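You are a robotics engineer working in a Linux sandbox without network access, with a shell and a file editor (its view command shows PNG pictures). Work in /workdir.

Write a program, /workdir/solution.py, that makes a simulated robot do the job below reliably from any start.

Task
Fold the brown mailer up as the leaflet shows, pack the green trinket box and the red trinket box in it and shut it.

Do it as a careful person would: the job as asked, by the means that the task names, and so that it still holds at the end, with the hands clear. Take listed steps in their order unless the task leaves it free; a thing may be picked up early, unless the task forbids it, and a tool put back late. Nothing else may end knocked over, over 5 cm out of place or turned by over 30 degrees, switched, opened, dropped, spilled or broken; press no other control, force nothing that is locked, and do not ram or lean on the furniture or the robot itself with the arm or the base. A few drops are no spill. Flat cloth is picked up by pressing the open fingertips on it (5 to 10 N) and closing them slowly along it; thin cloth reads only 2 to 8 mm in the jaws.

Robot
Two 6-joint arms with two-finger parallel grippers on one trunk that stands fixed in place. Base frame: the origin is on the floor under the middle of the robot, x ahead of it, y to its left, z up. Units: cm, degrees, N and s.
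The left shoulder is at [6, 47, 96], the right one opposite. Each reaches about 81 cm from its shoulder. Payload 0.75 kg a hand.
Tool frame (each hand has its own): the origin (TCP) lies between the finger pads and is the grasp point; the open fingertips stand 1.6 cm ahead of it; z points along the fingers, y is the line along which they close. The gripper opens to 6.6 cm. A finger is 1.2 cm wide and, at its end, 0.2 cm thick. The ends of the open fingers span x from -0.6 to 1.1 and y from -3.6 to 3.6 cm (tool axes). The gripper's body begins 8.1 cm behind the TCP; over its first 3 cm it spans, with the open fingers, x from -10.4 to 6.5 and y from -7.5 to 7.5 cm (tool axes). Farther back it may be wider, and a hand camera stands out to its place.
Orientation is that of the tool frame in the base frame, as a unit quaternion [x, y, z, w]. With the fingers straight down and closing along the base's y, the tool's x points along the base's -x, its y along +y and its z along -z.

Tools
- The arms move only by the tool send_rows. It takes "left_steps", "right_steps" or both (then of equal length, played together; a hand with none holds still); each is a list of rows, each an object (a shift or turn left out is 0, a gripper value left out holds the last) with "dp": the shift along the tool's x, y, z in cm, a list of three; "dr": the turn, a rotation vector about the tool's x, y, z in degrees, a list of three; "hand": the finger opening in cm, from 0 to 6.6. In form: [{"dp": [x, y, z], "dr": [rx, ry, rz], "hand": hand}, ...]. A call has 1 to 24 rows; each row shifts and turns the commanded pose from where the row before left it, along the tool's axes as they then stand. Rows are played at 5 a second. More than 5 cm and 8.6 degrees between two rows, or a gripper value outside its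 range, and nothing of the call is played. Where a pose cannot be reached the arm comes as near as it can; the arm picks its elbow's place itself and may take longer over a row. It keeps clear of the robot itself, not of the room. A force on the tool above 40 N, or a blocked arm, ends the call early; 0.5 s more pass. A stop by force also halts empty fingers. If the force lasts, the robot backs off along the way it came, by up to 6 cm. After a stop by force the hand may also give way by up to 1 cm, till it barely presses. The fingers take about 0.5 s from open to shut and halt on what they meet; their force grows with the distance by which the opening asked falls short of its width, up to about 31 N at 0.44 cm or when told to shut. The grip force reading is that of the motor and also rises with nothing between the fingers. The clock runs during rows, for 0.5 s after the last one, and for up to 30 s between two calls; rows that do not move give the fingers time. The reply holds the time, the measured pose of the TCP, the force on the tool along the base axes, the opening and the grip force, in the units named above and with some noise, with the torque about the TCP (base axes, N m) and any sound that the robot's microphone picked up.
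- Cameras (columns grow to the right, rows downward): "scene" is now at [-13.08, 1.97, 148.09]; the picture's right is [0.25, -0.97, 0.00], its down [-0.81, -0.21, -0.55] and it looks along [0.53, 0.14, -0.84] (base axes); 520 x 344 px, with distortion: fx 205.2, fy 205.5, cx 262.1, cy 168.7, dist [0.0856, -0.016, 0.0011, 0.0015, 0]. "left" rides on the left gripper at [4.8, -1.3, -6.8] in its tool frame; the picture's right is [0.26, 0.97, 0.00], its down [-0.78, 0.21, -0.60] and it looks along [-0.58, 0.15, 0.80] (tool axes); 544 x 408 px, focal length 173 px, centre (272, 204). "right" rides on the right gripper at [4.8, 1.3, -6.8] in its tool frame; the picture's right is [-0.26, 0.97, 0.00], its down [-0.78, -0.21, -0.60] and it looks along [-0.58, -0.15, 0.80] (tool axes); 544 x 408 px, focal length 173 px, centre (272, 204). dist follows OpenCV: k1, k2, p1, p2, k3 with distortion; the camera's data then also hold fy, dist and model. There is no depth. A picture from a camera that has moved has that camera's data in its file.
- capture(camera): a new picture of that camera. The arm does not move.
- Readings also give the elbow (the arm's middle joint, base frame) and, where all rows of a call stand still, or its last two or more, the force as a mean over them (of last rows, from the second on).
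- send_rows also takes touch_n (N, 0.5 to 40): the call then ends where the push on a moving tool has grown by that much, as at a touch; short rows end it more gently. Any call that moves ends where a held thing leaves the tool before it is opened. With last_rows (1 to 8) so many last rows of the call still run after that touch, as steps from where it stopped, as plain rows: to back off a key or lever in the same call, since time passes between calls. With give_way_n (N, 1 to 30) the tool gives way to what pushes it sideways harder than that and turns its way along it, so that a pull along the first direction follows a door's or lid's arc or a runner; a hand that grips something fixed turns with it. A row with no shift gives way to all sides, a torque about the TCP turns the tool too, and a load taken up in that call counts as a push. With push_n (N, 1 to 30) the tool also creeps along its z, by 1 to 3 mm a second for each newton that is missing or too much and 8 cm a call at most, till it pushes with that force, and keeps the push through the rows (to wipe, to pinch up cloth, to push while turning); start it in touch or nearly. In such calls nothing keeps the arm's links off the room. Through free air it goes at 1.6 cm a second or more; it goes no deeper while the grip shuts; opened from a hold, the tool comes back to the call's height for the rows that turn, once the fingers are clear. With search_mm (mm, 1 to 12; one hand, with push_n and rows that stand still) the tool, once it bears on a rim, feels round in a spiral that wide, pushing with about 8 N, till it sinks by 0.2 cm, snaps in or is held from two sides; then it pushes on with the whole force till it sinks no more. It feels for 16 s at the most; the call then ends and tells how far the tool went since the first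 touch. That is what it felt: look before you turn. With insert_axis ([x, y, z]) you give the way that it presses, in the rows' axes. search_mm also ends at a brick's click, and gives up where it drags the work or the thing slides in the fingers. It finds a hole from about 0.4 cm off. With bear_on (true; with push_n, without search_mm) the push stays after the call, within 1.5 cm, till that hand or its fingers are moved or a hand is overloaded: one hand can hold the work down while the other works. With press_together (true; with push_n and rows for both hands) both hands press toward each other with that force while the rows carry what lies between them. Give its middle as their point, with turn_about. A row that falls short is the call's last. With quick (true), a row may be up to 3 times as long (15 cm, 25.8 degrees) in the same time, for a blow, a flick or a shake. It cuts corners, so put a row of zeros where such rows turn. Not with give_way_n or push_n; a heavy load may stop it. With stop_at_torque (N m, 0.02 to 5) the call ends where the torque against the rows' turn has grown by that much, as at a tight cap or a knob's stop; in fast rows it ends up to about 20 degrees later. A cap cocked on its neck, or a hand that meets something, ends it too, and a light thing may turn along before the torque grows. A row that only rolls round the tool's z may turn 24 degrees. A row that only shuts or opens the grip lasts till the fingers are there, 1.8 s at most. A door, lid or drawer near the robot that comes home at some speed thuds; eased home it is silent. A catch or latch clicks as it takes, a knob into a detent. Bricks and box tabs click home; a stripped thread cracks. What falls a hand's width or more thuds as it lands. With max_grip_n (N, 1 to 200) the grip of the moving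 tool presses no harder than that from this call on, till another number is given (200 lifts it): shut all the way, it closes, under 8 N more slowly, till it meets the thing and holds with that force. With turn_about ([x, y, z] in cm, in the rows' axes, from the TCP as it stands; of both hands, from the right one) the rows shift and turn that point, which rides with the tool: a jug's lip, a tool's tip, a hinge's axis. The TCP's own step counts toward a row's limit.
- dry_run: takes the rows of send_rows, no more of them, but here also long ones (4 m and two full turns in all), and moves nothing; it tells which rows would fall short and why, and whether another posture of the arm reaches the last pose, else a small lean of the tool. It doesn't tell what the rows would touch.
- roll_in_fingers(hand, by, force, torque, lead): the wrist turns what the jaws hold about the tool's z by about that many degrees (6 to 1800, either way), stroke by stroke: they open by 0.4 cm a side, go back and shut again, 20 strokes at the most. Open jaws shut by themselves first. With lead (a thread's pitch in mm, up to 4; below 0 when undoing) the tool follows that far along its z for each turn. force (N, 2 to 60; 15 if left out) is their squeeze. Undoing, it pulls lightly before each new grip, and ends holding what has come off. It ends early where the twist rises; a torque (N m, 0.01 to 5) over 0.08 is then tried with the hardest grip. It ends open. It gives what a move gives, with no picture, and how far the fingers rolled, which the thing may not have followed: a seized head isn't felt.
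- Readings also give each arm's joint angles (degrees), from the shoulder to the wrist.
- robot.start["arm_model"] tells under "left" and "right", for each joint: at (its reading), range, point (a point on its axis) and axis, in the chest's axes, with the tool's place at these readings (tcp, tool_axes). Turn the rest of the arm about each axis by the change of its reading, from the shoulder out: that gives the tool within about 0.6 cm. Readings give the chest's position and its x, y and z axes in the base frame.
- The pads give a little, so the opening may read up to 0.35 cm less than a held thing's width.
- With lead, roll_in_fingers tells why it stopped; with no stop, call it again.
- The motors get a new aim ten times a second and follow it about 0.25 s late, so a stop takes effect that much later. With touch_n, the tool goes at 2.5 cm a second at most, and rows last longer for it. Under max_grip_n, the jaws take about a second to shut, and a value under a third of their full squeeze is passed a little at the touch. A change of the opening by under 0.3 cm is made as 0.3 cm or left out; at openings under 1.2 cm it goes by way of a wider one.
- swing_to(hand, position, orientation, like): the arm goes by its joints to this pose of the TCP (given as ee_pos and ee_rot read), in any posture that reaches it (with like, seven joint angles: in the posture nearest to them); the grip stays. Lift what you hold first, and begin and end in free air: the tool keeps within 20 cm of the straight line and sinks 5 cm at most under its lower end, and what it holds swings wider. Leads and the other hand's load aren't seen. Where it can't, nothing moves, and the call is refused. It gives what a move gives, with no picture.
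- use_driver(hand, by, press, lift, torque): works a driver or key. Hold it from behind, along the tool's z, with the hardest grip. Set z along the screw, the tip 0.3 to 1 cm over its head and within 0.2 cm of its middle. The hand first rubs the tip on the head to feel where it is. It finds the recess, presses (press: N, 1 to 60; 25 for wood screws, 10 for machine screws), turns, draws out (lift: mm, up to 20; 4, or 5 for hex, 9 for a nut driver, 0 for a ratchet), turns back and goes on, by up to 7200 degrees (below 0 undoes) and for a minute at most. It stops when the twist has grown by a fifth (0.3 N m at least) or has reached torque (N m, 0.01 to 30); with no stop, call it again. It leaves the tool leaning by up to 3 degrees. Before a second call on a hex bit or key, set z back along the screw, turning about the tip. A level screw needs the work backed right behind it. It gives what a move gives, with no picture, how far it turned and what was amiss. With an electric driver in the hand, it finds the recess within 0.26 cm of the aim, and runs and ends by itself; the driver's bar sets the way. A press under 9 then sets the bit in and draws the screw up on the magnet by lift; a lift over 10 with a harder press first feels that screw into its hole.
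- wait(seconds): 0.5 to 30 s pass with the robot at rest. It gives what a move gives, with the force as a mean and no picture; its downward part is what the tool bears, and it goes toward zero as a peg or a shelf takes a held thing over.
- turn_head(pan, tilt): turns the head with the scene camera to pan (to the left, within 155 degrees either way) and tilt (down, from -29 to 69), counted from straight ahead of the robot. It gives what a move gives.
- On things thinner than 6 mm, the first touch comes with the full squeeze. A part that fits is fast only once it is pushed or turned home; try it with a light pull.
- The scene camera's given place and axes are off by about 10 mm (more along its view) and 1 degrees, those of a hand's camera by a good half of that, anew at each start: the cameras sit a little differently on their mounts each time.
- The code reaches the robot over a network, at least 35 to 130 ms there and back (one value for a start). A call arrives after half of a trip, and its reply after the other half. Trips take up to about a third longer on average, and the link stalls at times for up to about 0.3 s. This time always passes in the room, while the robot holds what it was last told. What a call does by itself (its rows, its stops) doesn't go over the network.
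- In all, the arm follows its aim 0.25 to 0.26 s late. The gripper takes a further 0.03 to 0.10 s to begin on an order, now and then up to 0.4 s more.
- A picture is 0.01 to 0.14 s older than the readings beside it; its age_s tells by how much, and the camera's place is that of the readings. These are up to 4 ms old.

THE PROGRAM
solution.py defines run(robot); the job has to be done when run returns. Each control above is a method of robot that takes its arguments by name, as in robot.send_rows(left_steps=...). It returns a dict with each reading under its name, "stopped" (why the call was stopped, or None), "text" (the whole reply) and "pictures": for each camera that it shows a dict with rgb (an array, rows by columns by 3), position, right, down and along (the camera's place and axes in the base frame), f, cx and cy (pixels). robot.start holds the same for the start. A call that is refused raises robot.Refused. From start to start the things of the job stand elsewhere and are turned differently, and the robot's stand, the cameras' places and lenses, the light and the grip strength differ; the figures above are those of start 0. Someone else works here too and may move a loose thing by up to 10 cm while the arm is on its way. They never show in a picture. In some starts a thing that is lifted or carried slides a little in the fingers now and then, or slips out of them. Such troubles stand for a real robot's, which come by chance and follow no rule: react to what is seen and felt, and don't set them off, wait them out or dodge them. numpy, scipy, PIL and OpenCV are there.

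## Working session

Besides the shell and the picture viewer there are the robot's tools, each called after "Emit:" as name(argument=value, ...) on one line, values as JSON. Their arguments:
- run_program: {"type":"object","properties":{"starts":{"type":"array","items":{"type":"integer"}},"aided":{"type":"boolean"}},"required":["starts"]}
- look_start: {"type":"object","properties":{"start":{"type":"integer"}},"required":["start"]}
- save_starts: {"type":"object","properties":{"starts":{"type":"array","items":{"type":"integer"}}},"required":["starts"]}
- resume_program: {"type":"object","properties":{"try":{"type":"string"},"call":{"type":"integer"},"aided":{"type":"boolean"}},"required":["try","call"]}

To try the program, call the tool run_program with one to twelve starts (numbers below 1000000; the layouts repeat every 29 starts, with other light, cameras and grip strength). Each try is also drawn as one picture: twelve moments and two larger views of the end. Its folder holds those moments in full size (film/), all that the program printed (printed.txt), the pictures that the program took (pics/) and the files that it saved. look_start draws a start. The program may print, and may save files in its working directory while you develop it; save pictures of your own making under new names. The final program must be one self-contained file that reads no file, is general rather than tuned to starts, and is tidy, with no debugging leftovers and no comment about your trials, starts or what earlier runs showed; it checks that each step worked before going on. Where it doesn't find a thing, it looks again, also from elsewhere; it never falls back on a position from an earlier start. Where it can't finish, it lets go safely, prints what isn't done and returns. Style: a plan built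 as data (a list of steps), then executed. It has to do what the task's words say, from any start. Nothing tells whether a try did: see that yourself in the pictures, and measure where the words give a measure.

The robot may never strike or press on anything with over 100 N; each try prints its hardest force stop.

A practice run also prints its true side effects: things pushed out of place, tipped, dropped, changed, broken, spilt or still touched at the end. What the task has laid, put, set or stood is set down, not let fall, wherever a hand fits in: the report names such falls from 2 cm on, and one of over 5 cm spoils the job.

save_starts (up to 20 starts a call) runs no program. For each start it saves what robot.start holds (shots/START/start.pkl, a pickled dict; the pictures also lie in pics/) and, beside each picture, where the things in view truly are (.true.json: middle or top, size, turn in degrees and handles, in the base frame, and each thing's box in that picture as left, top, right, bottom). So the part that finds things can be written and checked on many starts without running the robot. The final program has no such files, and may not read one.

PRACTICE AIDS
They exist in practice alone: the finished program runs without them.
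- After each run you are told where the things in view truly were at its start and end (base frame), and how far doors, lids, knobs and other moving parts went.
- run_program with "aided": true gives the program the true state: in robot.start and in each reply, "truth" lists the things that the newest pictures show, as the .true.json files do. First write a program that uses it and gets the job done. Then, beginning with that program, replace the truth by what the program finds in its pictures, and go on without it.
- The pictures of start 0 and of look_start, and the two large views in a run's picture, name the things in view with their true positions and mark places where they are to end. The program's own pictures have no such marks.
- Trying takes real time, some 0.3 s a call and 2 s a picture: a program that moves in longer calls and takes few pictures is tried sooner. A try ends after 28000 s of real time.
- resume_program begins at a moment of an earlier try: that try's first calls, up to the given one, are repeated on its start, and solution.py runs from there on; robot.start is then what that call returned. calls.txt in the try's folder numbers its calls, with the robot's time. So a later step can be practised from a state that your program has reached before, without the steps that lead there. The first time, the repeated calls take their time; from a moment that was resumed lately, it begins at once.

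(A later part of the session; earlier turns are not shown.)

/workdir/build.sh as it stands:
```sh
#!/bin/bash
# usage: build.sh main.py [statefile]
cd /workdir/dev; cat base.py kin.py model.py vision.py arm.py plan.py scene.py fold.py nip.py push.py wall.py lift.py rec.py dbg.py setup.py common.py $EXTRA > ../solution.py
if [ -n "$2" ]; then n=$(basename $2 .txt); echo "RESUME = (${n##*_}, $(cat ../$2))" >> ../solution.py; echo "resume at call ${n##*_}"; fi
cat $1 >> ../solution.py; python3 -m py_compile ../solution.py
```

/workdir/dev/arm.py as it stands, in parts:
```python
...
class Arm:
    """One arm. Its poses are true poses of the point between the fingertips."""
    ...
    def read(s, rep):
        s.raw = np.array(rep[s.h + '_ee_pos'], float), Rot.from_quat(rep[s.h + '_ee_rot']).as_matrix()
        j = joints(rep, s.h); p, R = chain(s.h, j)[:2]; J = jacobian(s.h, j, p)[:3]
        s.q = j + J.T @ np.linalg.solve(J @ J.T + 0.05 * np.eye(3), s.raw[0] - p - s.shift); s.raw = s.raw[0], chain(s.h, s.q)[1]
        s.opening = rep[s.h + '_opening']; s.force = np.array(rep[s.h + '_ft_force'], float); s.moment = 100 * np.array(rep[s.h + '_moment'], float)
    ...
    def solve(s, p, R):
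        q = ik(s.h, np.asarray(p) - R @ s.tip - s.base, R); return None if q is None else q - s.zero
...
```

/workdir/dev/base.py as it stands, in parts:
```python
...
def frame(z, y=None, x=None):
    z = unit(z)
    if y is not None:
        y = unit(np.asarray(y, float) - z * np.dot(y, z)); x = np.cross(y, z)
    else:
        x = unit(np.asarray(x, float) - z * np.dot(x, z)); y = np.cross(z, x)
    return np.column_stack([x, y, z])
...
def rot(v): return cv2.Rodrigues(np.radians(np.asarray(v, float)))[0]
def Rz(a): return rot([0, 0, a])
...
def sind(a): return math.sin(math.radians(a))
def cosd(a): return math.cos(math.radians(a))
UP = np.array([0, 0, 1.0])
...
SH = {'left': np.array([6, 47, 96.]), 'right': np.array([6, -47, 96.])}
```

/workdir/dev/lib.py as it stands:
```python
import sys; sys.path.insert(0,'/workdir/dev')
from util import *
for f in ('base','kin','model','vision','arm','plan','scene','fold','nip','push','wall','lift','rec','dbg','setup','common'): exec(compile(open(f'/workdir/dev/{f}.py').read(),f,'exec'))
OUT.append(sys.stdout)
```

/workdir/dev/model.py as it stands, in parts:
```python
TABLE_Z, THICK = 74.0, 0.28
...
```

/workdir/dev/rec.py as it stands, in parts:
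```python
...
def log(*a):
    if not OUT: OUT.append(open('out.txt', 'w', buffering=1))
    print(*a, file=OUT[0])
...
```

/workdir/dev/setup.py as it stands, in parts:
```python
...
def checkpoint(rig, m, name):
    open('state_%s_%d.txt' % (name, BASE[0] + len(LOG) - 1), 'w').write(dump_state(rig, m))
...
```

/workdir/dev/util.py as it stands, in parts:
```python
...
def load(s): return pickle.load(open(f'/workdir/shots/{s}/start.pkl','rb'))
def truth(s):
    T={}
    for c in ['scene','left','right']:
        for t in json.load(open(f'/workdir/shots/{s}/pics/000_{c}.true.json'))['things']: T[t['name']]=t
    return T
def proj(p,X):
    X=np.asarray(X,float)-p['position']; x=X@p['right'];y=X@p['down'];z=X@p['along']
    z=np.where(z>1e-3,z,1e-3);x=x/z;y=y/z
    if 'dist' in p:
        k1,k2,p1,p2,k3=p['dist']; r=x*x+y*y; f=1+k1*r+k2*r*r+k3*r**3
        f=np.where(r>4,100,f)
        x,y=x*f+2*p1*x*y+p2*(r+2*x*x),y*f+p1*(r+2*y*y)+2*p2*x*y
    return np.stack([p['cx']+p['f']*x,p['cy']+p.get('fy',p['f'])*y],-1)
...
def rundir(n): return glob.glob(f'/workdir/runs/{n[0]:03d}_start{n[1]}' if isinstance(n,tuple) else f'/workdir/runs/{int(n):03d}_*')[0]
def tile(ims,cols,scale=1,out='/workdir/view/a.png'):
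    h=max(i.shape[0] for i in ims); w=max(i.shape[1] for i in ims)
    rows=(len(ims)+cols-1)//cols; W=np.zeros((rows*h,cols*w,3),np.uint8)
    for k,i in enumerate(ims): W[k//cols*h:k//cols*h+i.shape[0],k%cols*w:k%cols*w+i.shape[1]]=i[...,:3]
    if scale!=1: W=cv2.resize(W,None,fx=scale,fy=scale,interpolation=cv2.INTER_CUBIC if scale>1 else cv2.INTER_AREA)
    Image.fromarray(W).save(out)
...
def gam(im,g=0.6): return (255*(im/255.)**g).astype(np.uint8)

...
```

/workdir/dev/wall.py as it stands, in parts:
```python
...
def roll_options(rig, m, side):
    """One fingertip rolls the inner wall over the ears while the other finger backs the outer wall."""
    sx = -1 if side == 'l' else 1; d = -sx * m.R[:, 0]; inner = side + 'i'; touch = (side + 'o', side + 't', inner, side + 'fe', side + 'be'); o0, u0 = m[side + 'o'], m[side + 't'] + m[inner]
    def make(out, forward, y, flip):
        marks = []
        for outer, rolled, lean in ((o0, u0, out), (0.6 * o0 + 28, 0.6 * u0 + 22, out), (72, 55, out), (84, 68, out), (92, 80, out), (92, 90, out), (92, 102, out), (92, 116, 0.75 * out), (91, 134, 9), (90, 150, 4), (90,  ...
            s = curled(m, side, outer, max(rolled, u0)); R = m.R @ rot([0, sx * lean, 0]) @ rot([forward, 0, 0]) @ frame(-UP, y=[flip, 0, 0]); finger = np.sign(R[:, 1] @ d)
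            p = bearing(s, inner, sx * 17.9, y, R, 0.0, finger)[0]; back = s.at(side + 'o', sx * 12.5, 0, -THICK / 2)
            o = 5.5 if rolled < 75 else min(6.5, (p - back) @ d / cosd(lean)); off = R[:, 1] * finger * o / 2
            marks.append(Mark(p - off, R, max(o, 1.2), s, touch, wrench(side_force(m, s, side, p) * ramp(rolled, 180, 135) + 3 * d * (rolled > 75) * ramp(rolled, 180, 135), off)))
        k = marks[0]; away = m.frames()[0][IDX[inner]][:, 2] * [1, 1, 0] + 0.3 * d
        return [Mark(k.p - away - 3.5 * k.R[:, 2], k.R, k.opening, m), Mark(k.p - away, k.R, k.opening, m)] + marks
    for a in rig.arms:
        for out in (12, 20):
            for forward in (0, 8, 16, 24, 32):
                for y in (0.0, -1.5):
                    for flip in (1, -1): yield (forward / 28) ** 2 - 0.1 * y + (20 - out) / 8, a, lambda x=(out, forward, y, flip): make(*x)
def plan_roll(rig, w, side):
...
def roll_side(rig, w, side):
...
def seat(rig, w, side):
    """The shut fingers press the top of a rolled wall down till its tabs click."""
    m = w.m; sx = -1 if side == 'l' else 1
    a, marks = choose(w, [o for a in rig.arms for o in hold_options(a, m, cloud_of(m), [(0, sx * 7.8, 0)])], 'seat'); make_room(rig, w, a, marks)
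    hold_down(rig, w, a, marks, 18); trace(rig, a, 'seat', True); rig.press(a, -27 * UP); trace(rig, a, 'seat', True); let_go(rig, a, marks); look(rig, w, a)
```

```bash
cd /workdir && cat runs/043_start4/out.txt | cut -c1-200
```

```text
plan lift li left cost 0.20 gaps 1.00 1.00 z [ 0.1  0.  -1. ] x [-0. -1.  0.] hold [ 7.9  -2.    5.65] [ 0.  0. -1.]
hold r640 [7.9 -2.0 5.6] e[0 0 0] F[0 -1 20] o0.0 g24 B=87 F=88 lbe=88 lfe=90 rbe=90 rfe=90 ri=97 ro=90 rt=83 |37.3 4.4 -84
land l645 [-17.1 0.0 0.4] e[0 0 3] F[-6 -5 12] o6.0 g1  |37.3 4.4 -84 t1
squeeze l648 [-17.4 0.2 0.4] e[-2 1 0] F[-8 0 0] o4.6 g4  |37.3 4.4 -85
pry l650 [-17.4 0.3 1.0] e[0 3 0] F[-5 4 -3] o4.6 g4 lo=3
pry l652 [-17.2 0.3 2.1] e[0 3 1] F[-6 2 -3] o4.6 g3 li=5 lo=4 lt=6
pry l654 [-16.9 0.2 3.2] e[1 2 0] F[-6 1 -2] o4.6 g3 li=9 lo=6 lt=10
pry l656 [-16.2 0.1 5.0] e[1 1 1] F[-5 0 -1] o4.2 g2 li=14 lo=12 lt=15
pry l658 [-15.1 0.0 6.6] e[1 0 1] F[-3 1 -1] o2.4 g0 li=19 lo=15 lt=33
pry l660 [-13.8 -0.1 7.8] e[0 -1 -1] F[-1 -1 0] o0.2 g26 li=17 lo=24 lt=46
  => F=88 lbe=88 lfe=90 li=5 lt=20 rbe=90 rfe=90 ri=96 ro=90 rt=83 |37.3 4.4 -85
plan lift li left cost 2.30 gaps 0.69 0.85 z [ 0.21  0.17 -0.96] x [-0.    0.98  0.17] hold [ 7.9  -2.    5.72] [-0.2   0.14 -0.97]
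hold r670 [8.0 -2.0 5.6] e[0 0 0] F[-1 -1 22] o0.0 g24 lo=6
follow x[0 0 0] l679 [-16.3 0.0 2.1] e[6 -2 1] F[-2 -1 2] o3.7 g0 lt=23
follow x[-2 0 0] l681 [-16.4 0.0 2.3] e[5 -1 1] F[3 2 -3] o3.7 g0 
follow x[-3 0 0] l683 [-16.6 0.1 2.7] e[1 0 0] F[2 2 -3] o3.7 g0 
follow x[-3 0 0] l685 [-16.6 0.1 3.4] e[-2 0 0] F[0 0 -3] o3.7 g0 lo=8
follow x[-2 0 0] l687 [-16.3 0.3 4.3] e[-3 1 -1] F[-1 1 -3] o3.7 g0 lo=12 rt=84
follow x[-2 0 0] l689 [-15.7 0.3 5.6] e[-5 2 0] F[-1 0 -3] o3.7 g0 li=8 lo=16 lt=27
follow x[0 0 -1] l691 [-14.2 0.3 7.0] e[-3 1 1] F[-1 0 -3] o3.7 g0 li=10 lo=21 lt=34
follow x[1 1 -1] l693 [-12.6 0.3 8.0] e[-2 3 1] F[-5 -1 0] o3.7 g1 li=13 lo=26 lt=41 |37.3 4.3 -85 t1
follow x[2 0 -2] l695 [-10.5 0.0 8.9] e[-1 1 1] F[-5 0 1] o3.7 g1 lo=38 lt=45 |37.3 4.3 -85
follow x[2 0 -2] l697 [-8.4 -0.2 9.2] e[0 -1 0] F[-5 -1 2] o3.7 g1 li=16 lo=50 lt=50
follow x[2 0 -2] l699 [-6.1 -0.2 9.2] e[2 -2 0] F[-5 -1 1] o3.7 g0 lo=64 lt=53
follow x[2 0 -2] l701 [-3.9 -0.3 8.6] e[3 -2 -1] F[-5 -1 3] o3.7 g0 lo=78 lt=55
follow x[0 0 0] l703 [-13.8 0.3 7.3] e[1 2 3] F[4 2 -2] o3.7 g0 li=6 lo=36 lt=28
  => F=88 lfe=90 li=6 lo=36 lt=28 rbe=90 rfe=90 ri=94 ro=90 rt=85 |37.3 4.2 -85
plan roll l left cost 1.60 gaps 0.91 0.94 z [ 0.21  0.   -0.98] x [0. 1. 0.] hold [7.9  0.   5.69] [-0.24  0.02 -0.97]
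replan roll cost 1.37 gap 0.91 z [ 0.21  0.   -0.98]
hold r714 [8.2 -0.2 5.5] e[2 0 0] F[1 -1 15] o0.0 g24  |37.3 4.2 -85 t2
follow x[0 0 0] l720 [-18.5 -1.6 6.1] e[-1 -1 0] F[-3 -2 1] o5.5 g0 
follow x[1 1 -1] l722 [-15.2 -1.5 8.0] e[0 0 1] F[-4 -2 1] o5.5 g0 lo=52 lt=30
follow x[1 1 -1] l724 [-10.4 -1.6 8.5] e[1 -1 2] F[-4 -2 1] o5.5 g0 li=8 lo=79 lt=36 |37.3 4.2 -85 t1
follow x[1 1 -2] l726 [-8.2 -1.6 7.2] e[-1 -1 0] F[-5 -1 3] o5.5 g0 lbe=90 li=11 lo=90 lt=46 |37.3 4.2 -85
follow x[1 1 -2] l728 [-6.3 -1.7 6.1] e[-1 -2 0] F[-10 -4 8] o4.4 g2 li=15 lt=65
follow x[2 2 -2] l730 [-6.2 -1.6 6.0] e[-1 -1 7] F[-12 -6 21] o4.4 g3 lbe=102 lfe=102 li=12 lt=67
follow x[2 2 -4] l732 [-6.1 -1.6 6.0] e[0 -1 15] F[-17 -9 34] o4.5 g5 lbe=117 lfe=117 li=9 lt=69
STOP stopped in row 2 (left hand): the force on the tool passed its limit at 42 N (the readings are from after the stop); the commanded pose is now the measured one []
follow x[2 2 -4] l734 [-6.1 -1.5 6.1] e[0 0 0] F[0 0 5] o4.2 g2 lbe=110 lfe=110 |37.3 4.0 -85
STOP stopped in row 5 (left hand): the force on the tool passed its limit at 43 N (the readings are from after the stop); the commanded pose is now the measured one []
follow x[2 1 -4] l736 [-5.7 -1.2 6.1] e[0 0 0] F[3 3 3] o3.6 g1 lbe=99 lfe=99 li=6 lt=72 |37.7 3.4 -86
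STOP stopped in row 6 (left hand): the force on the tool passed its limit at 40 N (the readings are from after the stop); the commanded pose is now the measured one []
follow x[1 1 -5] l738 [-5.8 -1.2 5.8] e[0 0 0] F[-1 0 6] o2.8 g1 lbe=90 lfe=92 lt=77 |37.7 3.2 -85
squeeze l740 [-5.8 -1.2 5.9] e[0 0 0] F[4 3 2] o0.0 g26 li=8 lo=87 |37.9 2.6 -85
rock 9 l742 [-8.4 -1.2 5.9] e[-4 3 0] F[3 3 0] o0.0 g26 lbe=88 lo=62 lt=76
rock -2 l744 [-8.7 -1.3 5.6] e[-7 2 -2] F[-5 -2 4] o0.0 g26 lo=55 lt=80 |37.9 2.4 -84
open l747 [-8.8 -1.3 5.6] e[-1 0 0] F[3 1 -1] o3.2 g0 li=6 lo=51 lt=56 |40.0 0.2 -74
  => F=88 li=6 lo=51 lt=49 rbe=90 rfe=90 ri=94 ro=90 rt=85 |40.0 0.2 -74
plan seat left cost 0.46 gap 0.69 z [-0.06  0.24 -0.97] x [ 0.47 -0.85 -0.23]
seat l762 [-11.0 -1.7 0.3] e[-7 -2 -11] F[0 1 17] o0.0 g26 lfe=114 lo=0 lt=43 |39.5 0.2 -73
seat l764 [-11.0 -1.7 0.3] e[0 0 0] F[0 2 23] o0.0 g26 lw=-2 |39.5 0.2 -73 t1
  => B=87 F=89 lbe=88 lfe=92 li=5 lw=-2 lo=15 lt=43 rfe=90 ri=94 rt=85 |39.5 0.1 -73
```

```bash
cd /workdir && python3 - <<'E'
exec(open('/workdir/dev/lib.py').read())
L=pickle.load(open(rundir(43)+'/log.pkl','rb'))
ims=[]
for c in (726,728,730,732,734,738):
    rep=L[c-635][1]; p=rep['pictures']['scene']; u=proj(p,[37,11,79]).astype(int)
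    ims.append(gam(p['rgb'][u[1]-45:u[1]+45,u[0]-55:u[0]+55],.8))
    print(c,[(t['name'][13:],t['now'],t['centre']) for t in rep['truth'] if 'left' in t['name'] and 'wing' not in t['name']])
tile(ims,3,4.5)
E
```

```text
726 [('left inner wall', 11.0, [36.8, 9.7, 81.3]), ('left wall top', 45.8, [36.5, 12.2, 79.7]), ('left front ear', 90.0, [33.3, 11.8, 76.7]), ('left outer wall', 90.5, [36.5, 12.4, 76.8]), ('left back ear', 90.0, [39.8, 12.4, 76.8])]
728 [('left inner wall', 14.8, [36.8, 9.2, 80.2]), ('left wall top', 64.9, [36.5, 12.1, 79.6]), ('left front ear', 90.7, [33.3, 11.8, 76.7]), ('left outer wall', 90.6, [36.5, 12.4, 76.8]), ('left back ear', 90.7, [39.8, 12.4, 76.8])]
730 [('left inner wall', 11.9, [36.8, 9.2, 80.2]), ('left wall top', 67.0, [36.5, 12.0, 79.6]), ('left front ear', 101.6, [33.3, 11.3, 76.7]), ('left outer wall', 91.0, [36.5, 12.4, 76.8]), ('left back ear', 101.9, [39.9, 11.9, 76.8])]
732 [('left inner wall', 8.6, [36.8, 9.1, 80.2]), ('left wall top', 69.2, [36.6, 12.0, 79.6]), ('left front ear', 116.9, [33.2, 10.7, 76.7]), ('left outer wall', 91.5, [36.5, 12.4, 76.8]), ('left back ear', 116.9, [40.2, 11.3, 76.8])]
734 [('left inner wall', 9.0, [36.9, 9.0, 80.2]), ('left wall top', 69.2, [36.7, 11.9, 79.6]), ('left front ear', 109.9, [33.4, 10.9, 76.7]), ('left outer wall', 91.2, [36.6, 12.3, 76.8]), ('left back ear', 110.2, [40.2, 11.4, 76.8])]
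738 [('left wall top', 77.1, [37.1, 11.1, 79.5]), ('left inner wall', 6.3, [37.3, 8.2, 79.9]), ('left front ear', 92.1, [33.8, 10.8, 76.7]), ('left outer wall', 90.5, [37.0, 11.5, 76.8]), ('left back ear', 90.1, [40.4, 11.4, 76.8])]
```

View /workdir/view/a.png

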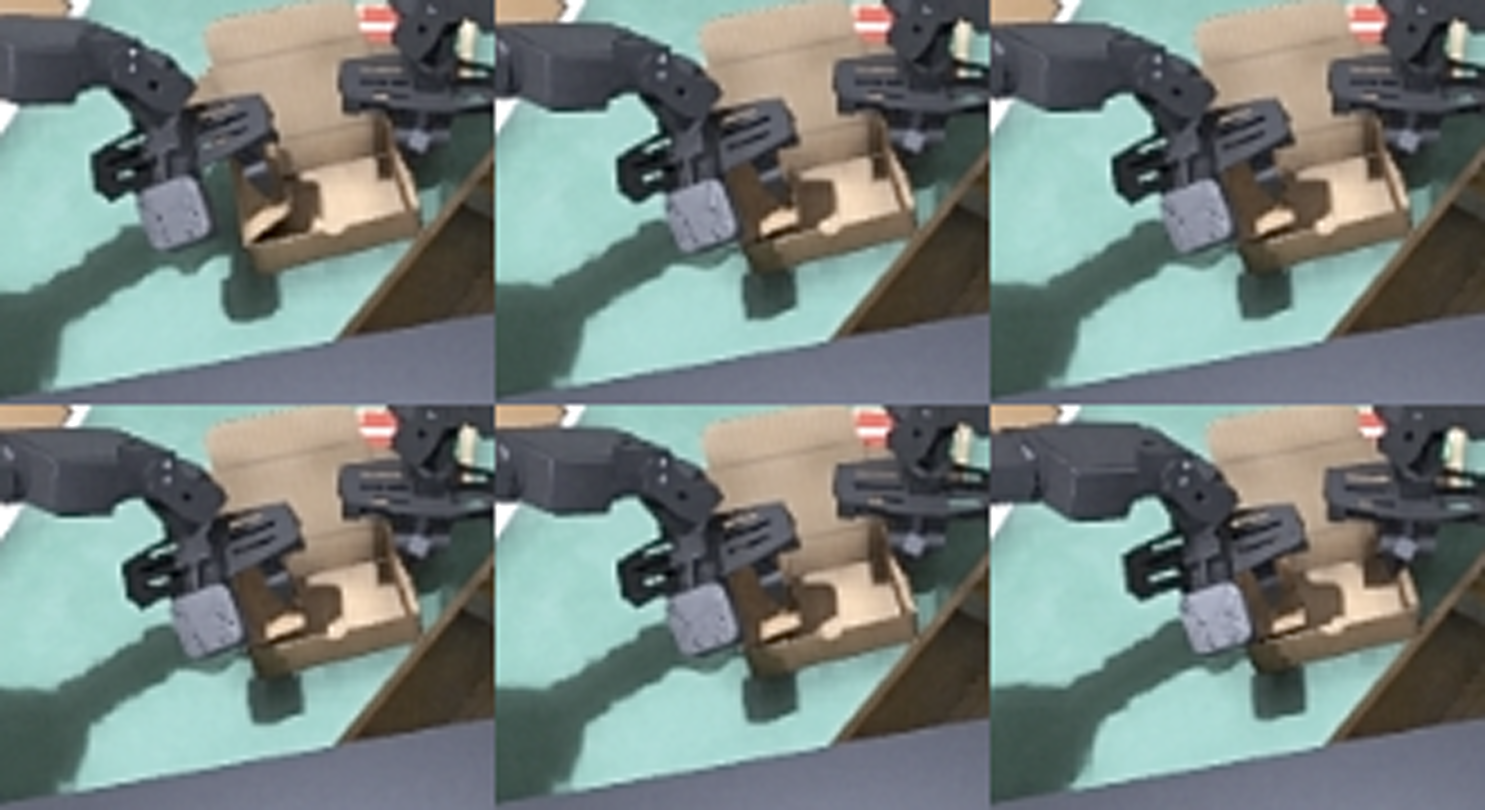

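```bash
cd /workdir && python3 - <<'E'
s=open('/workdir/dev/wall.py').read()
s=s.replace("for out in (12, 20):","for out in (19, 24):").replace("(20 - out) / 8","(24 - out) / 15")
s=s.replace("o = 5.5 if rolled < 75 else min(6.5, (p - back) @ d / cosd(lean));","o = min(6.5, (p - back) @ d / cosd(lean)); o = o if rolled > 75 and p[2] - o * sind(lean) < TABLE_Z + 4.95 else 5.5;")
s=s.replace("3 * d * (rolled > 75) * ramp","3 * d * (o != 5.5) * ramp")
open('/workdir/dev/wall.py','w').write(s)
E
cat > dev/e15.py <<'E'
def main(rig, w):
    roll_side(rig, w, 'l'); checkpoint(rig, w.m, 'rolled')
    if w.m['li'] > 80: seat(rig, w, 'l'); checkpoint(rig, w.m, 'box')
E
ls runs/043_start4/state*; ./build.sh e15.py runs/043_start4/state_li_707.txt
```

```text
runs/043_start4/state_box_767.txt
runs/043_start4/state_held_718.txt
runs/043_start4/state_li_665.txt
runs/043_start4/state_li_707.txt
runs/043_start4/state_rolled_751.txt
resume at call 707
```

Emit:
resume_program(try="043_start4", call=707, aided=true)

```text
start 4: the program ran to its end; ended at 741 s after 60 calls; force stops 0; side effects: parcel left inner is still touched; parcel left roll is still touched; picture: runs/044_start4/film.png
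truly, at the start (base frame, cm): brown mailer middle [36.8, 13.6, 74.1], turned -76.0 degrees; green trinket box middle [57.3, -11.4, 75.7], turned 76.0 degrees; brown mailer inside top [37.2, 13.7, 74.3], turned -76.0 degrees; red trinket box middle [59.2, -4.3, 75.7], turned 76.0 degrees; brown mailer front wall middle [28.8, 11.6, 74.1], turned to 0.0 degrees (shut 90.0, open 0.0); brown mailer left front ear middle [26.4, 21.8, 74.1], turned to -0.0 degrees (shut 90.0, open 0.0); brown mailer left outer wall middle [34.2, 24.3, 74.1], turned to -0.0 degrees (shut 90.0, open 0.0); brown mailer left wall top middle [33.5, 27.2, 74.1], turned to 0.0 degrees (shut 90.0, open 0.0); brown mailer left inner wall middle [32.8, 30.0, 74.1], turned to 0.0 degrees (shut 90.0, open 0.0); brown mailer back wall middle [44.9, 15.6, 74.1], turned to -0.0 degrees (shut 90.0, open 0.0); brown mailer left back ear middle [42.3, 25.7, 74.1], turned to 0.0 degrees (shut 90.0, open 0.0); brown mailer right front ear middle [31.4, 1.5, 74.1], turned to -0.0 degrees (shut 90.0, open 0.0); brown mailer right outer wall middle [39.5, 2.9, 74.1], turned to -0.0 degrees (shut 90.0, open 0.0); brown mailer right wall top middle [40.2, 0.0, 74.1], turned to 0.0 degrees (shut 90.0, open 0.0); brown mailer right back ear middle [47.3, 5.4, 74.1], turned to 0.0 degrees (shut 90.0, open 0.0); brown mailer lid middle [52.8, 17.5, 74.1], turned to -0.0 degrees (shut 90.0, open 0.0)
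truly, at the end (base frame, cm): brown mailer middle [38.1, 3.8, 79.6], turned -75.0 degrees; green trinket box middle [57.3, -11.4, 75.7], turned 76.0 degrees; brown mailer inside top [38.5, 4.0, 79.7], turned -75.0 degrees; red trinket box middle [59.2, -4.3, 75.7], turned 76.0 degrees; brown mailer left wall top middle [36.3, 12.8, 82.7], turned to 94.5 degrees (shut 90.0, open 0.0); brown mailer left inner wall middle [36.3, 11.7, 80.2], turned to 84.7 degrees (shut 90.0, open 0.0); brown mailer left outer wall middle [36.1, 12.4, 80.1], turned to 89.5 degrees (shut 90.0, open 0.0); brown mailer left lid wing middle [42.0, 16.7, 87.1], turned to 0.2 degrees (shut 90.0, open 0.0); brown mailer front wall middle [32.8, 3.2, 82.8], turned to 89.3 degrees (shut 90.0, open 0.0); brown mailer back wall middle [43.7, 5.9, 81.5], turned to 89.3 degrees (shut 90.0, open 0.0); brown mailer lid middle [44.4, 8.1, 89.2], turned to -0.8 degrees (shut 90.0, open 0.0); brown mailer right wall top middle [40.5, -2.2, 86.7], turned to 89.2 degrees (shut 90.0, open 0.0); brown mailer right inner wall middle [40.2, -2.6, 84.1], turned to 90.0 degrees (shut 90.0, open 0.0); brown mailer right front ear middle [37.2, -3.7, 84.5], turned to 89.5 degrees (shut 90.0, open 0.0); brown mailer tuck flap middle [45.0, 10.3, 96.7], turned to -0.0 degrees (shut 90.0, open 0.0); brown mailer right outer wall middle [40.4, -3.2, 84.3], turned to 89.5 degrees (shut 90.0, open 0.0)
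truly, parts that move: brown mailer front wall turns from 90 (shut) to 0 (open) degrees: 0 at the start, 0 to 89.3 on the way, 89.3 at the end; brown mailer left front ear turns from 90 (shut) to 0 (open) degrees: -0 at the start, -0 to 91.4 on the way, 89.5 at the end; brown mailer left outer wall turns from 90 (shut) to 0 (open) degrees: -0 at the start, -0 to 90.5 on the way, 89.5 at the end; brown mailer left wall top turns from 90 (shut) to 0 (open) degrees: 0 at the start, 0 to 98.8 on the way, 94.5 at the end; brown mailer left inner wall turns from 90 (shut) to 0 (open) degrees: 0 at the start, -0.1 to 107.6 on the way, 84.7 at the end; brown mailer back wall turns from 90 (shut) to 0 (open) degrees: -0 at the start, -0 to 89.3 on the way, 89.3 at the end; brown mailer left back ear turns from 90 (shut) to 0 (open) degrees: 0 at the start, 0 to 91.3 on the way, 89.5 at the end; brown mailer right front ear turns from 90 (shut) to 0 (open) degrees: -0 at the start, -0 to 90.4 on the way, 89.5 at the end
```

```bash
cd /workdir && cat runs/044_start4/out.txt | cut -c1-200
```

```text
plan roll l left cost 0.39 gaps 0.80 0.94 z [ 0.41  0.   -0.91] x [-0. -1.  0.] hold [ 7.9  -2.    5.65] [ 0.  0. -1.]
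replan roll cost 2.57 gap 0.42 z [ 0.32  0.14 -0.94]
hold r715 [7.8 -2.1 5.6] e[0 0 0] F[-2 3 15] o0.0 g24 B=87 F=88 li=6 lt=28 rbe=90 rfe=90 ri=94 ro=90 rt=86 |37.3 4.2 -85
follow x[0 0 0] l721 [-18.2 -0.2 5.7] e[-4 -2 -2] F[-3 -2 1] o5.5 g0 lbe=88 lfe=90 lo=36
follow x[1 1 0] l723 [-15.1 0.0 7.5] e[-2 0 -1] F[-3 -2 0] o5.5 g0 lo=52 lt=31
follow x[2 1 0] l725 [-10.3 0.0 8.2] e[2 0 2] F[-5 -3 1] o5.5 g0 li=8 lo=80 lt=35
follow x[2 1 0] l727 [-8.0 -0.1 7.0] e[0 -1 0] F[-4 0 2] o5.5 g0 lbe=90 li=11 lo=90 lt=46
follow x[2 1 -1] l729 [-7.1 -0.1 5.4] e[-4 -1 -3] F[-5 -1 3] o5.5 g0 li=15 lt=69
follow x[3 1 0] l731 [-6.5 0.0 5.0] e[-4 0 -1] F[-12 -3 7] o4.7 g2 lt=76 ri=92 rt=88
follow x[4 2 0] l733 [-6.5 0.1 4.3] e[-3 1 0] F[-9 -2 10] o4.8 g4 lbe=91 lfe=91 lt=85
follow x[5 2 -1] l735 [-6.6 0.2 3.3] e[-3 2 -2] F[-8 -1 6] o4.3 g1 li=19 lt=99 ri=91
follow x[5 2 0] l737 [-6.8 0.0 2.4] e[-2 0 -3] F[-5 0 4] o3.5 g4 li=39 |37.3 4.0 -86
STOP stopped in row 1 (left hand): the held thing left the tool; the commanded pose is now the measured one []
follow x[5 1 1] l739 [-7.1 0.1 2.2] e[0 0 0] F[2 -1 1] o2.9 g1 li=50 rt=90
squeeze l741 [-7.3 0.1 2.1] e[-2 0 0] F[4 2 0] o2.0 g31 lbe=89 lfe=89 li=63 lo=89 lt=97 |37.4 3.7 -86
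rock 9 l743 [-8.4 0.1 2.3] e[-4 1 1] F[7 2 1] o1.1 g32 li=108 lt=70 |37.4 4.3 -85 t1
rock -2 l745 [-8.6 0.0 2.1] e[-7 0 0] F[-3 -3 6] o0.8 g23 li=106 lt=74 |37.3 4.5 -85
open l748 [-8.9 0.0 2.3] e[-2 1 1] F[5 2 -3] o3.2 g0 li=102 lt=76
  => lbe=90 lfe=90 li=102 lo=90 lt=76 rbe=90 rfe=90 ri=90 ro=89 rt=89 |37.3 4.5 -85
plan seat left cost 0.22 gap 1.00 z [ 0.14  0.2  -0.97] x [0.09 0.97 0.21]
seat l762 [-8.0 -0.2 5.4] e[-1 -1 -2] F[2 1 16] o0.0 g23 B=89 li=89 lt=90 |37.2 4.7 -85 heard: click, click
seat l764 [-8.0 -0.2 5.3] e[0 0 -1] F[2 2 21] o0.0 g23 li=85 lt=94
  => B=89 F=89 lbe=90 lfe=90 li=85 lo=90 lt=94 rfe=90 ri=90 rt=89 |38.1 3.8 -75 t16
```

```bash
cd /workdir
python3 - <<'E'
exec(open('/workdir/dev/lib.py').read())
import os
for s in sorted(int(x) for x in os.listdir('shots')):
    if s>28: continue
    T=truth(s); g,r,m=T['green trinket box'],T['red trinket box'],T['brown mailer']
    print(s,'m',m['centre'][:2],m['yaw'],'g',g['centre'][:2],g['yaw'],g['size'],'r',r['centre'][:2],r['yaw'],r['size'], [n for n in T if 'mailer' not in n and 'trinket' not in n])
E
```

```text
0 m [32.0, 15.4] -67.0 g [59.3, -14.6] 26.0 [4.4, 6.4, 2.3] r [66.0, -11.3] 26.0 [4.4, 6.4, 2.3] []
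1 m [30.9, 18.9] -78.0 g [53.6, -1.1] 164.0 [4.4, 6.4, 2.3] r [46.5, 1.0] 164.0 [4.4, 6.4, 2.3] []
2 m [30.1, 9.9] -62.0 g [62.0, -6.5] 151.0 [4.4, 6.4, 2.3] r [55.5, -2.9] 151.0 [4.4, 6.4, 2.3] []
3 m [33.3, 11.6] -45.0 g [57.9, -15.1] 42.0 [4.4, 6.4, 2.3] r [63.4, -10.2] 42.0 [4.4, 6.4, 2.3] []
4 m [36.8, 13.6] -76.0 g [57.3, -11.4] 76.0 [4.4, 6.4, 2.3] r [59.2, -4.3] 76.0 [4.4, 6.4, 2.3] []
5 m [41.3, 10.9] -22.0 g [66.8, -14.4] -135.0 [4.4, 6.4, 2.3] r [61.5, -19.6] -135.0 [4.4, 6.4, 2.3] []
6 m [33.3, 14.7] -78.0 g [63.8, -10.4] -176.0 [4.4, 6.4, 2.3] r [56.5, -10.9] -176.0 [4.4, 6.4, 2.3] []
7 m [32.6, 3.6] -42.0 g [56.3, -11.3] -50.0 [4.4, 6.4, 2.3] r [61.1, -16.9] -50.0 [4.4, 6.4, 2.3] []
8 m [34.6, 15.9] -57.0 g [59.7, -7.7] -73.0 [4.4, 6.4, 2.3] r [61.9, -14.8] -73.0 [4.4, 6.4, 2.3] []
9 m [33.7, 6.5] -43.0 g [60.3, -10.7] 89.0 [4.4, 6.4, 2.3] r [60.4, -3.3] 89.0 [4.4, 6.4, 2.3] ['goods board']
10 m [26.1, 15.5] -33.0 g [63.5, 7.5] -127.0 [4.4, 6.4, 2.3] r [59.1, 1.5] -127.0 [4.4, 6.4, 2.3] []
11 m [37.5, 11.5] -34.0 g [59.0, -14.1] 93.0 [4.4, 6.4, 2.3] r [58.6, -6.7] 93.0 [4.4, 6.4, 2.3] []
12 m [37.0, 13.0] -26.0 g [55.3, -4.4] -101.0 [4.4, 6.4, 2.3] r [53.9, -11.7] -101.0 [4.4, 6.4, 2.3] ['goods board']
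13 m [33.9, 19.2] -46.0 g [61.9, -10.4] 100.0 [4.4, 6.4, 2.3] r [60.7, -3.2] 100.0 [4.4, 6.4, 2.3] []
14 m [35.3, 15.5] -82.0 g [65.6, -9.1] -162.0 [4.4, 6.4, 2.3] r [58.6, -11.4] -162.0 [4.4, 6.4, 2.3] []
15 m [28.5, 10.4] -20.0 g [54.5, -12.9] 120.0 [4.4, 6.4, 2.3] r [50.9, -6.4] 120.0 [4.4, 6.4, 2.3] []
16 m [29.1, 9.4] -21.0 g [54.3, -9.1] 89.0 [4.4, 6.4, 2.3] r [54.4, -1.7] 89.0 [4.4, 6.4, 2.3] ['goods board']
17 m [28.7, 5.5] -45.0 g [63.6, -15.9] 79.0 [4.4, 6.4, 2.3] r [65.0, -8.6] 79.0 [4.4, 6.4, 2.3] []
18 m [42.0, 10.6] -63.0 g [60.3, -16.0] 34.0 [4.4, 6.4, 2.3] r [66.4, -11.8] 34.0 [4.4, 6.4, 2.3] []
19 m [31.7, 19.2] -22.0 g [54.8, -1.4] -149.0 [4.4, 6.4, 2.3] r [48.5, -5.3] -149.0 [4.4, 6.4, 2.3] ['goods board']
20 m [30.4, 6.8] -53.0 g [58.5, -6.6] -83.0 [4.4, 6.4, 2.3] r [59.4, -13.9] -83.0 [4.4, 6.4, 2.3] []
21 m [36.0, 6.0] -40.0 g [65.6, -13.5] -166.0 [4.4, 6.4, 2.3] r [58.4, -15.3] -166.0 [4.4, 6.4, 2.3] []
22 m [31.4, 14.1] -18.0 g [61.7, -8.7] -62.0 [4.4, 6.4, 2.3] r [65.2, -15.2] -62.0 [4.4, 6.4, 2.3] []
23 m [31.6, 15.8] -19.0 g [60.0, -8.3] 158.0 [4.4, 6.4, 2.3] r [53.1, -5.5] 158.0 [4.4, 6.4, 2.3] []
24 m [30.7, 9.2] -64.0 g [61.6, -5.2] -113.0 [4.4, 6.4, 2.3] r [58.7, -12.0] -113.0 [4.4, 6.4, 2.3] []
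25 m [30.7, 7.5] -23.0 g [58.2, -0.2] -119.0 [4.4, 6.4, 2.3] r [54.7, -6.7] -119.0 [4.4, 6.4, 2.3] []
26 m [30.3, 19.9] -54.0 g [60.3, -10.6] 110.0 [4.4, 6.4, 2.3] r [57.8, -3.6] 110.0 [4.4, 6.4, 2.3] ['goods board']
27 m [30.4, 13.5] -66.0 g [50.6, 1.9] -74.0 [4.4, 6.4, 2.3] r [52.6, -5.2] -74.0 [4.4, 6.4, 2.3] []
28 m [30.8, 13.9] -19.0 g [58.3, -12.5] 132.0 [4.4, 6.4, 2.3] r [53.3, -7.0] 132.0 [4.4, 6.4, 2.3] []
```

```bash
cd /workdir && python3 - <<'E'
exec(open('/workdir/dev/lib.py').read())
import os
A=[Arm('left'),Arm('right')]
for s in range(29):
    T=truth(s); out=[]
    for n in ('green','red'):
        t=T[n+' trinket box']; c=np.r_[t['centre'][:2],75.1]; best=(99,)
        for a in A:
          for skew in (0,12,-12,24,-24):
            for side in (0,7,-7,14,-14,20,-20):
              for fwd in (0,10,20,30,40,50):
                for turn in (0,180):
                    cost=(skew/20)**2+(side/11)**2+(fwd/35)**2
                    if cost>best[0]: continue
                    B=Rz(t['yaw']+turn+skew); R=B@rot([0,side,0])@rot([fwd,0,0])@frame(-UP,y=[1,0,0])
                    q=a.solve(c-B[:,1]*0.5,R)
                    if q is not None and q[2]>24 and q[1]<68 and q[4]>10: best=(round(cost,1),a.h[0],skew,side,fwd)
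        out.append(('%.0f/%.0f'%(np.linalg.norm((c-SH['left'])[:2]),np.linalg.norm((c-SH['right'])[:2])),best))
    print(s,out)
print(load(4)['arm_model']['right'])
E
```

```text
0 [('81/62', (0.8, 'r', 12, 7, 10)), ('84/70', (99,))]
1 [('68/66', (0.3, 'r', 0, 0, 20)), ('61/63', (0.1, 'r', 0, 0, 10))]
2 [('77/69', (0.7, 'r', 0, 0, 30)), ('70/66', (0.3, 'r', 0, 0, 20))]
3 [('81/61', (0.4, 'r', 0, 7, 0)), ('81/68', (3.8, 'r', 24, 14, 30))]
4 [('78/62', (0.1, 'r', 0, 0, 10)), ('74/68', (1.5, 'r', 12, 7, 30))]
5 [('86/69', (3.8, 'r', 24, 14, 30)), ('87/62', (0.4, 'r', 0, 7, 0))]
6 [('81/68', (2.6, 'r', -24, -7, 30)), ('77/62', (0.3, 'r', 0, 0, 20))]
7 [('77/62', (0.1, 'r', 0, 0, 10)), ('84/63', (0.1, 'r', 0, 0, 10))]
8 [('77/67', (0.3, 'r', 0, 0, 20)), ('83/65', (0.3, 'r', 0, 0, 20))]
9 [('79/65', (0.3, 'r', 0, 0, 20)), ('74/70', (1.5, 'r', 12, 7, 30))]
10 [('70/79', (0.7, 'l', 0, 0, 30)), ('70/72', (0.7, 'l', 0, 0, 30))]
11 [('81/62', (0.1, 'r', 0, 0, 10)), ('75/66', (0.7, 'r', 12, 0, 20))]
12 [('71/65', (0.7, 'r', 12, 0, 20)), ('76/60', (0.0, 'r', 0, 0, 0))]
13 [('80/67', (0.7, 'r', 12, 0, 20)), ('74/70', (1.3, 'r', 0, 0, 40))]
14 [('82/71', (6.1, 'r', -24, -20, 40)), ('79/64', (0.8, 'r', -12, -7, 10))]
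15 [('77/59', (0.0, 'r', 0, 0, 0)), ('70/61', (0.1, 'r', 0, 0, 10))]
16 [('74/61', (0.1, 'r', 0, 0, 10)), ('69/66', (0.7, 'r', 0, 0, 30))]
17 [('85/65', (0.7, 'r', 12, 0, 20)), ('81/70', (2.1, 'r', 12, 7, 40))]
18 [('83/63', (0.8, 'r', 12, 7, 10)), ('84/70', (99,))]
19 [('69/67', (0.7, 'l', 0, 0, 30)), ('67/60', (0.0, 'r', 0, 0, 0))]
20 [('75/66', (0.3, 'r', 0, 0, 20)), ('81/63', (0.1, 'r', 0, 0, 10))]
21 [('85/68', (3.8, 'r', -24, -14, 30)), ('81/61', (0.3, 'r', 0, 0, 20))]
22 [('79/68', (0.7, 'r', 0, 0, 30)), ('86/67', (0.3, 'r', 0, 0, 20))]
23 [('77/66', (0.7, 'r', -12, 0, 20)), ('71/63', (0.1, 'r', 0, 0, 10))]
24 [('76/70', (2.7, 'r', 12, 14, 30)), ('79/63', (0.3, 'r', 0, 0, 20))]
25 [('70/70', (1.1, 'l', -12, 0, 30)), ('72/63', (0.5, 'r', 0, 7, 10))]
26 [('79/65', (0.3, 'r', 0, 0, 20)), ('72/68', (0.7, 'r', 0, 0, 30))]
27 [('63/66', (0.5, 'l', 0, -7, 10)), ('70/63', (0.1, 'r', 0, 0, 10))]
28 [('79/63', (0.1, 'r', 0, 0, 10)), ('72/62', (0.1, 'r', 0, 0, 10))]
{'at': [-36.45, -15.68, 0.0, 118.43, -0.11, 78.45, -36.35], 'range': [[-175.0, 175.0], [-104.0, 70.0], [0.0, 0.0], [2.0, 178.0], [-175.0, 175.0], [-105.0, 126.0], [-175.0, 175.0]], 'point': [[6.0, -47.0, -4.81], [6.0, -47.0, 0.0], [6.0, -47.0, 0.0], [4.09, -45.59, 30.49], [19.78, -57.18, 26.08], [27.63, -62.97, 23.87], [27.44, -62.86, 13.4]], 'axis': [[0.0, 0.0, 1.0], [0.5941, 0.8044, 0.0], [0.0, 0.0, 0.0], [0.5941, 0.8044, 0.0], [0.7845, -0.5795, -0.2207], [0.5938, 0.8046, -0.0018], [-0.0179, 0.011, -0.9998]], 'slides': [False, False, False, False, False, False, False], 'tcp': [27.27, -62.75, 3.9], 'tool_axes': [[-0.9999, 0.0021, 0.0171], [0.0023, 0.9999, 0.0109], [-0.0171, 0.011, -0.9998]]}
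```

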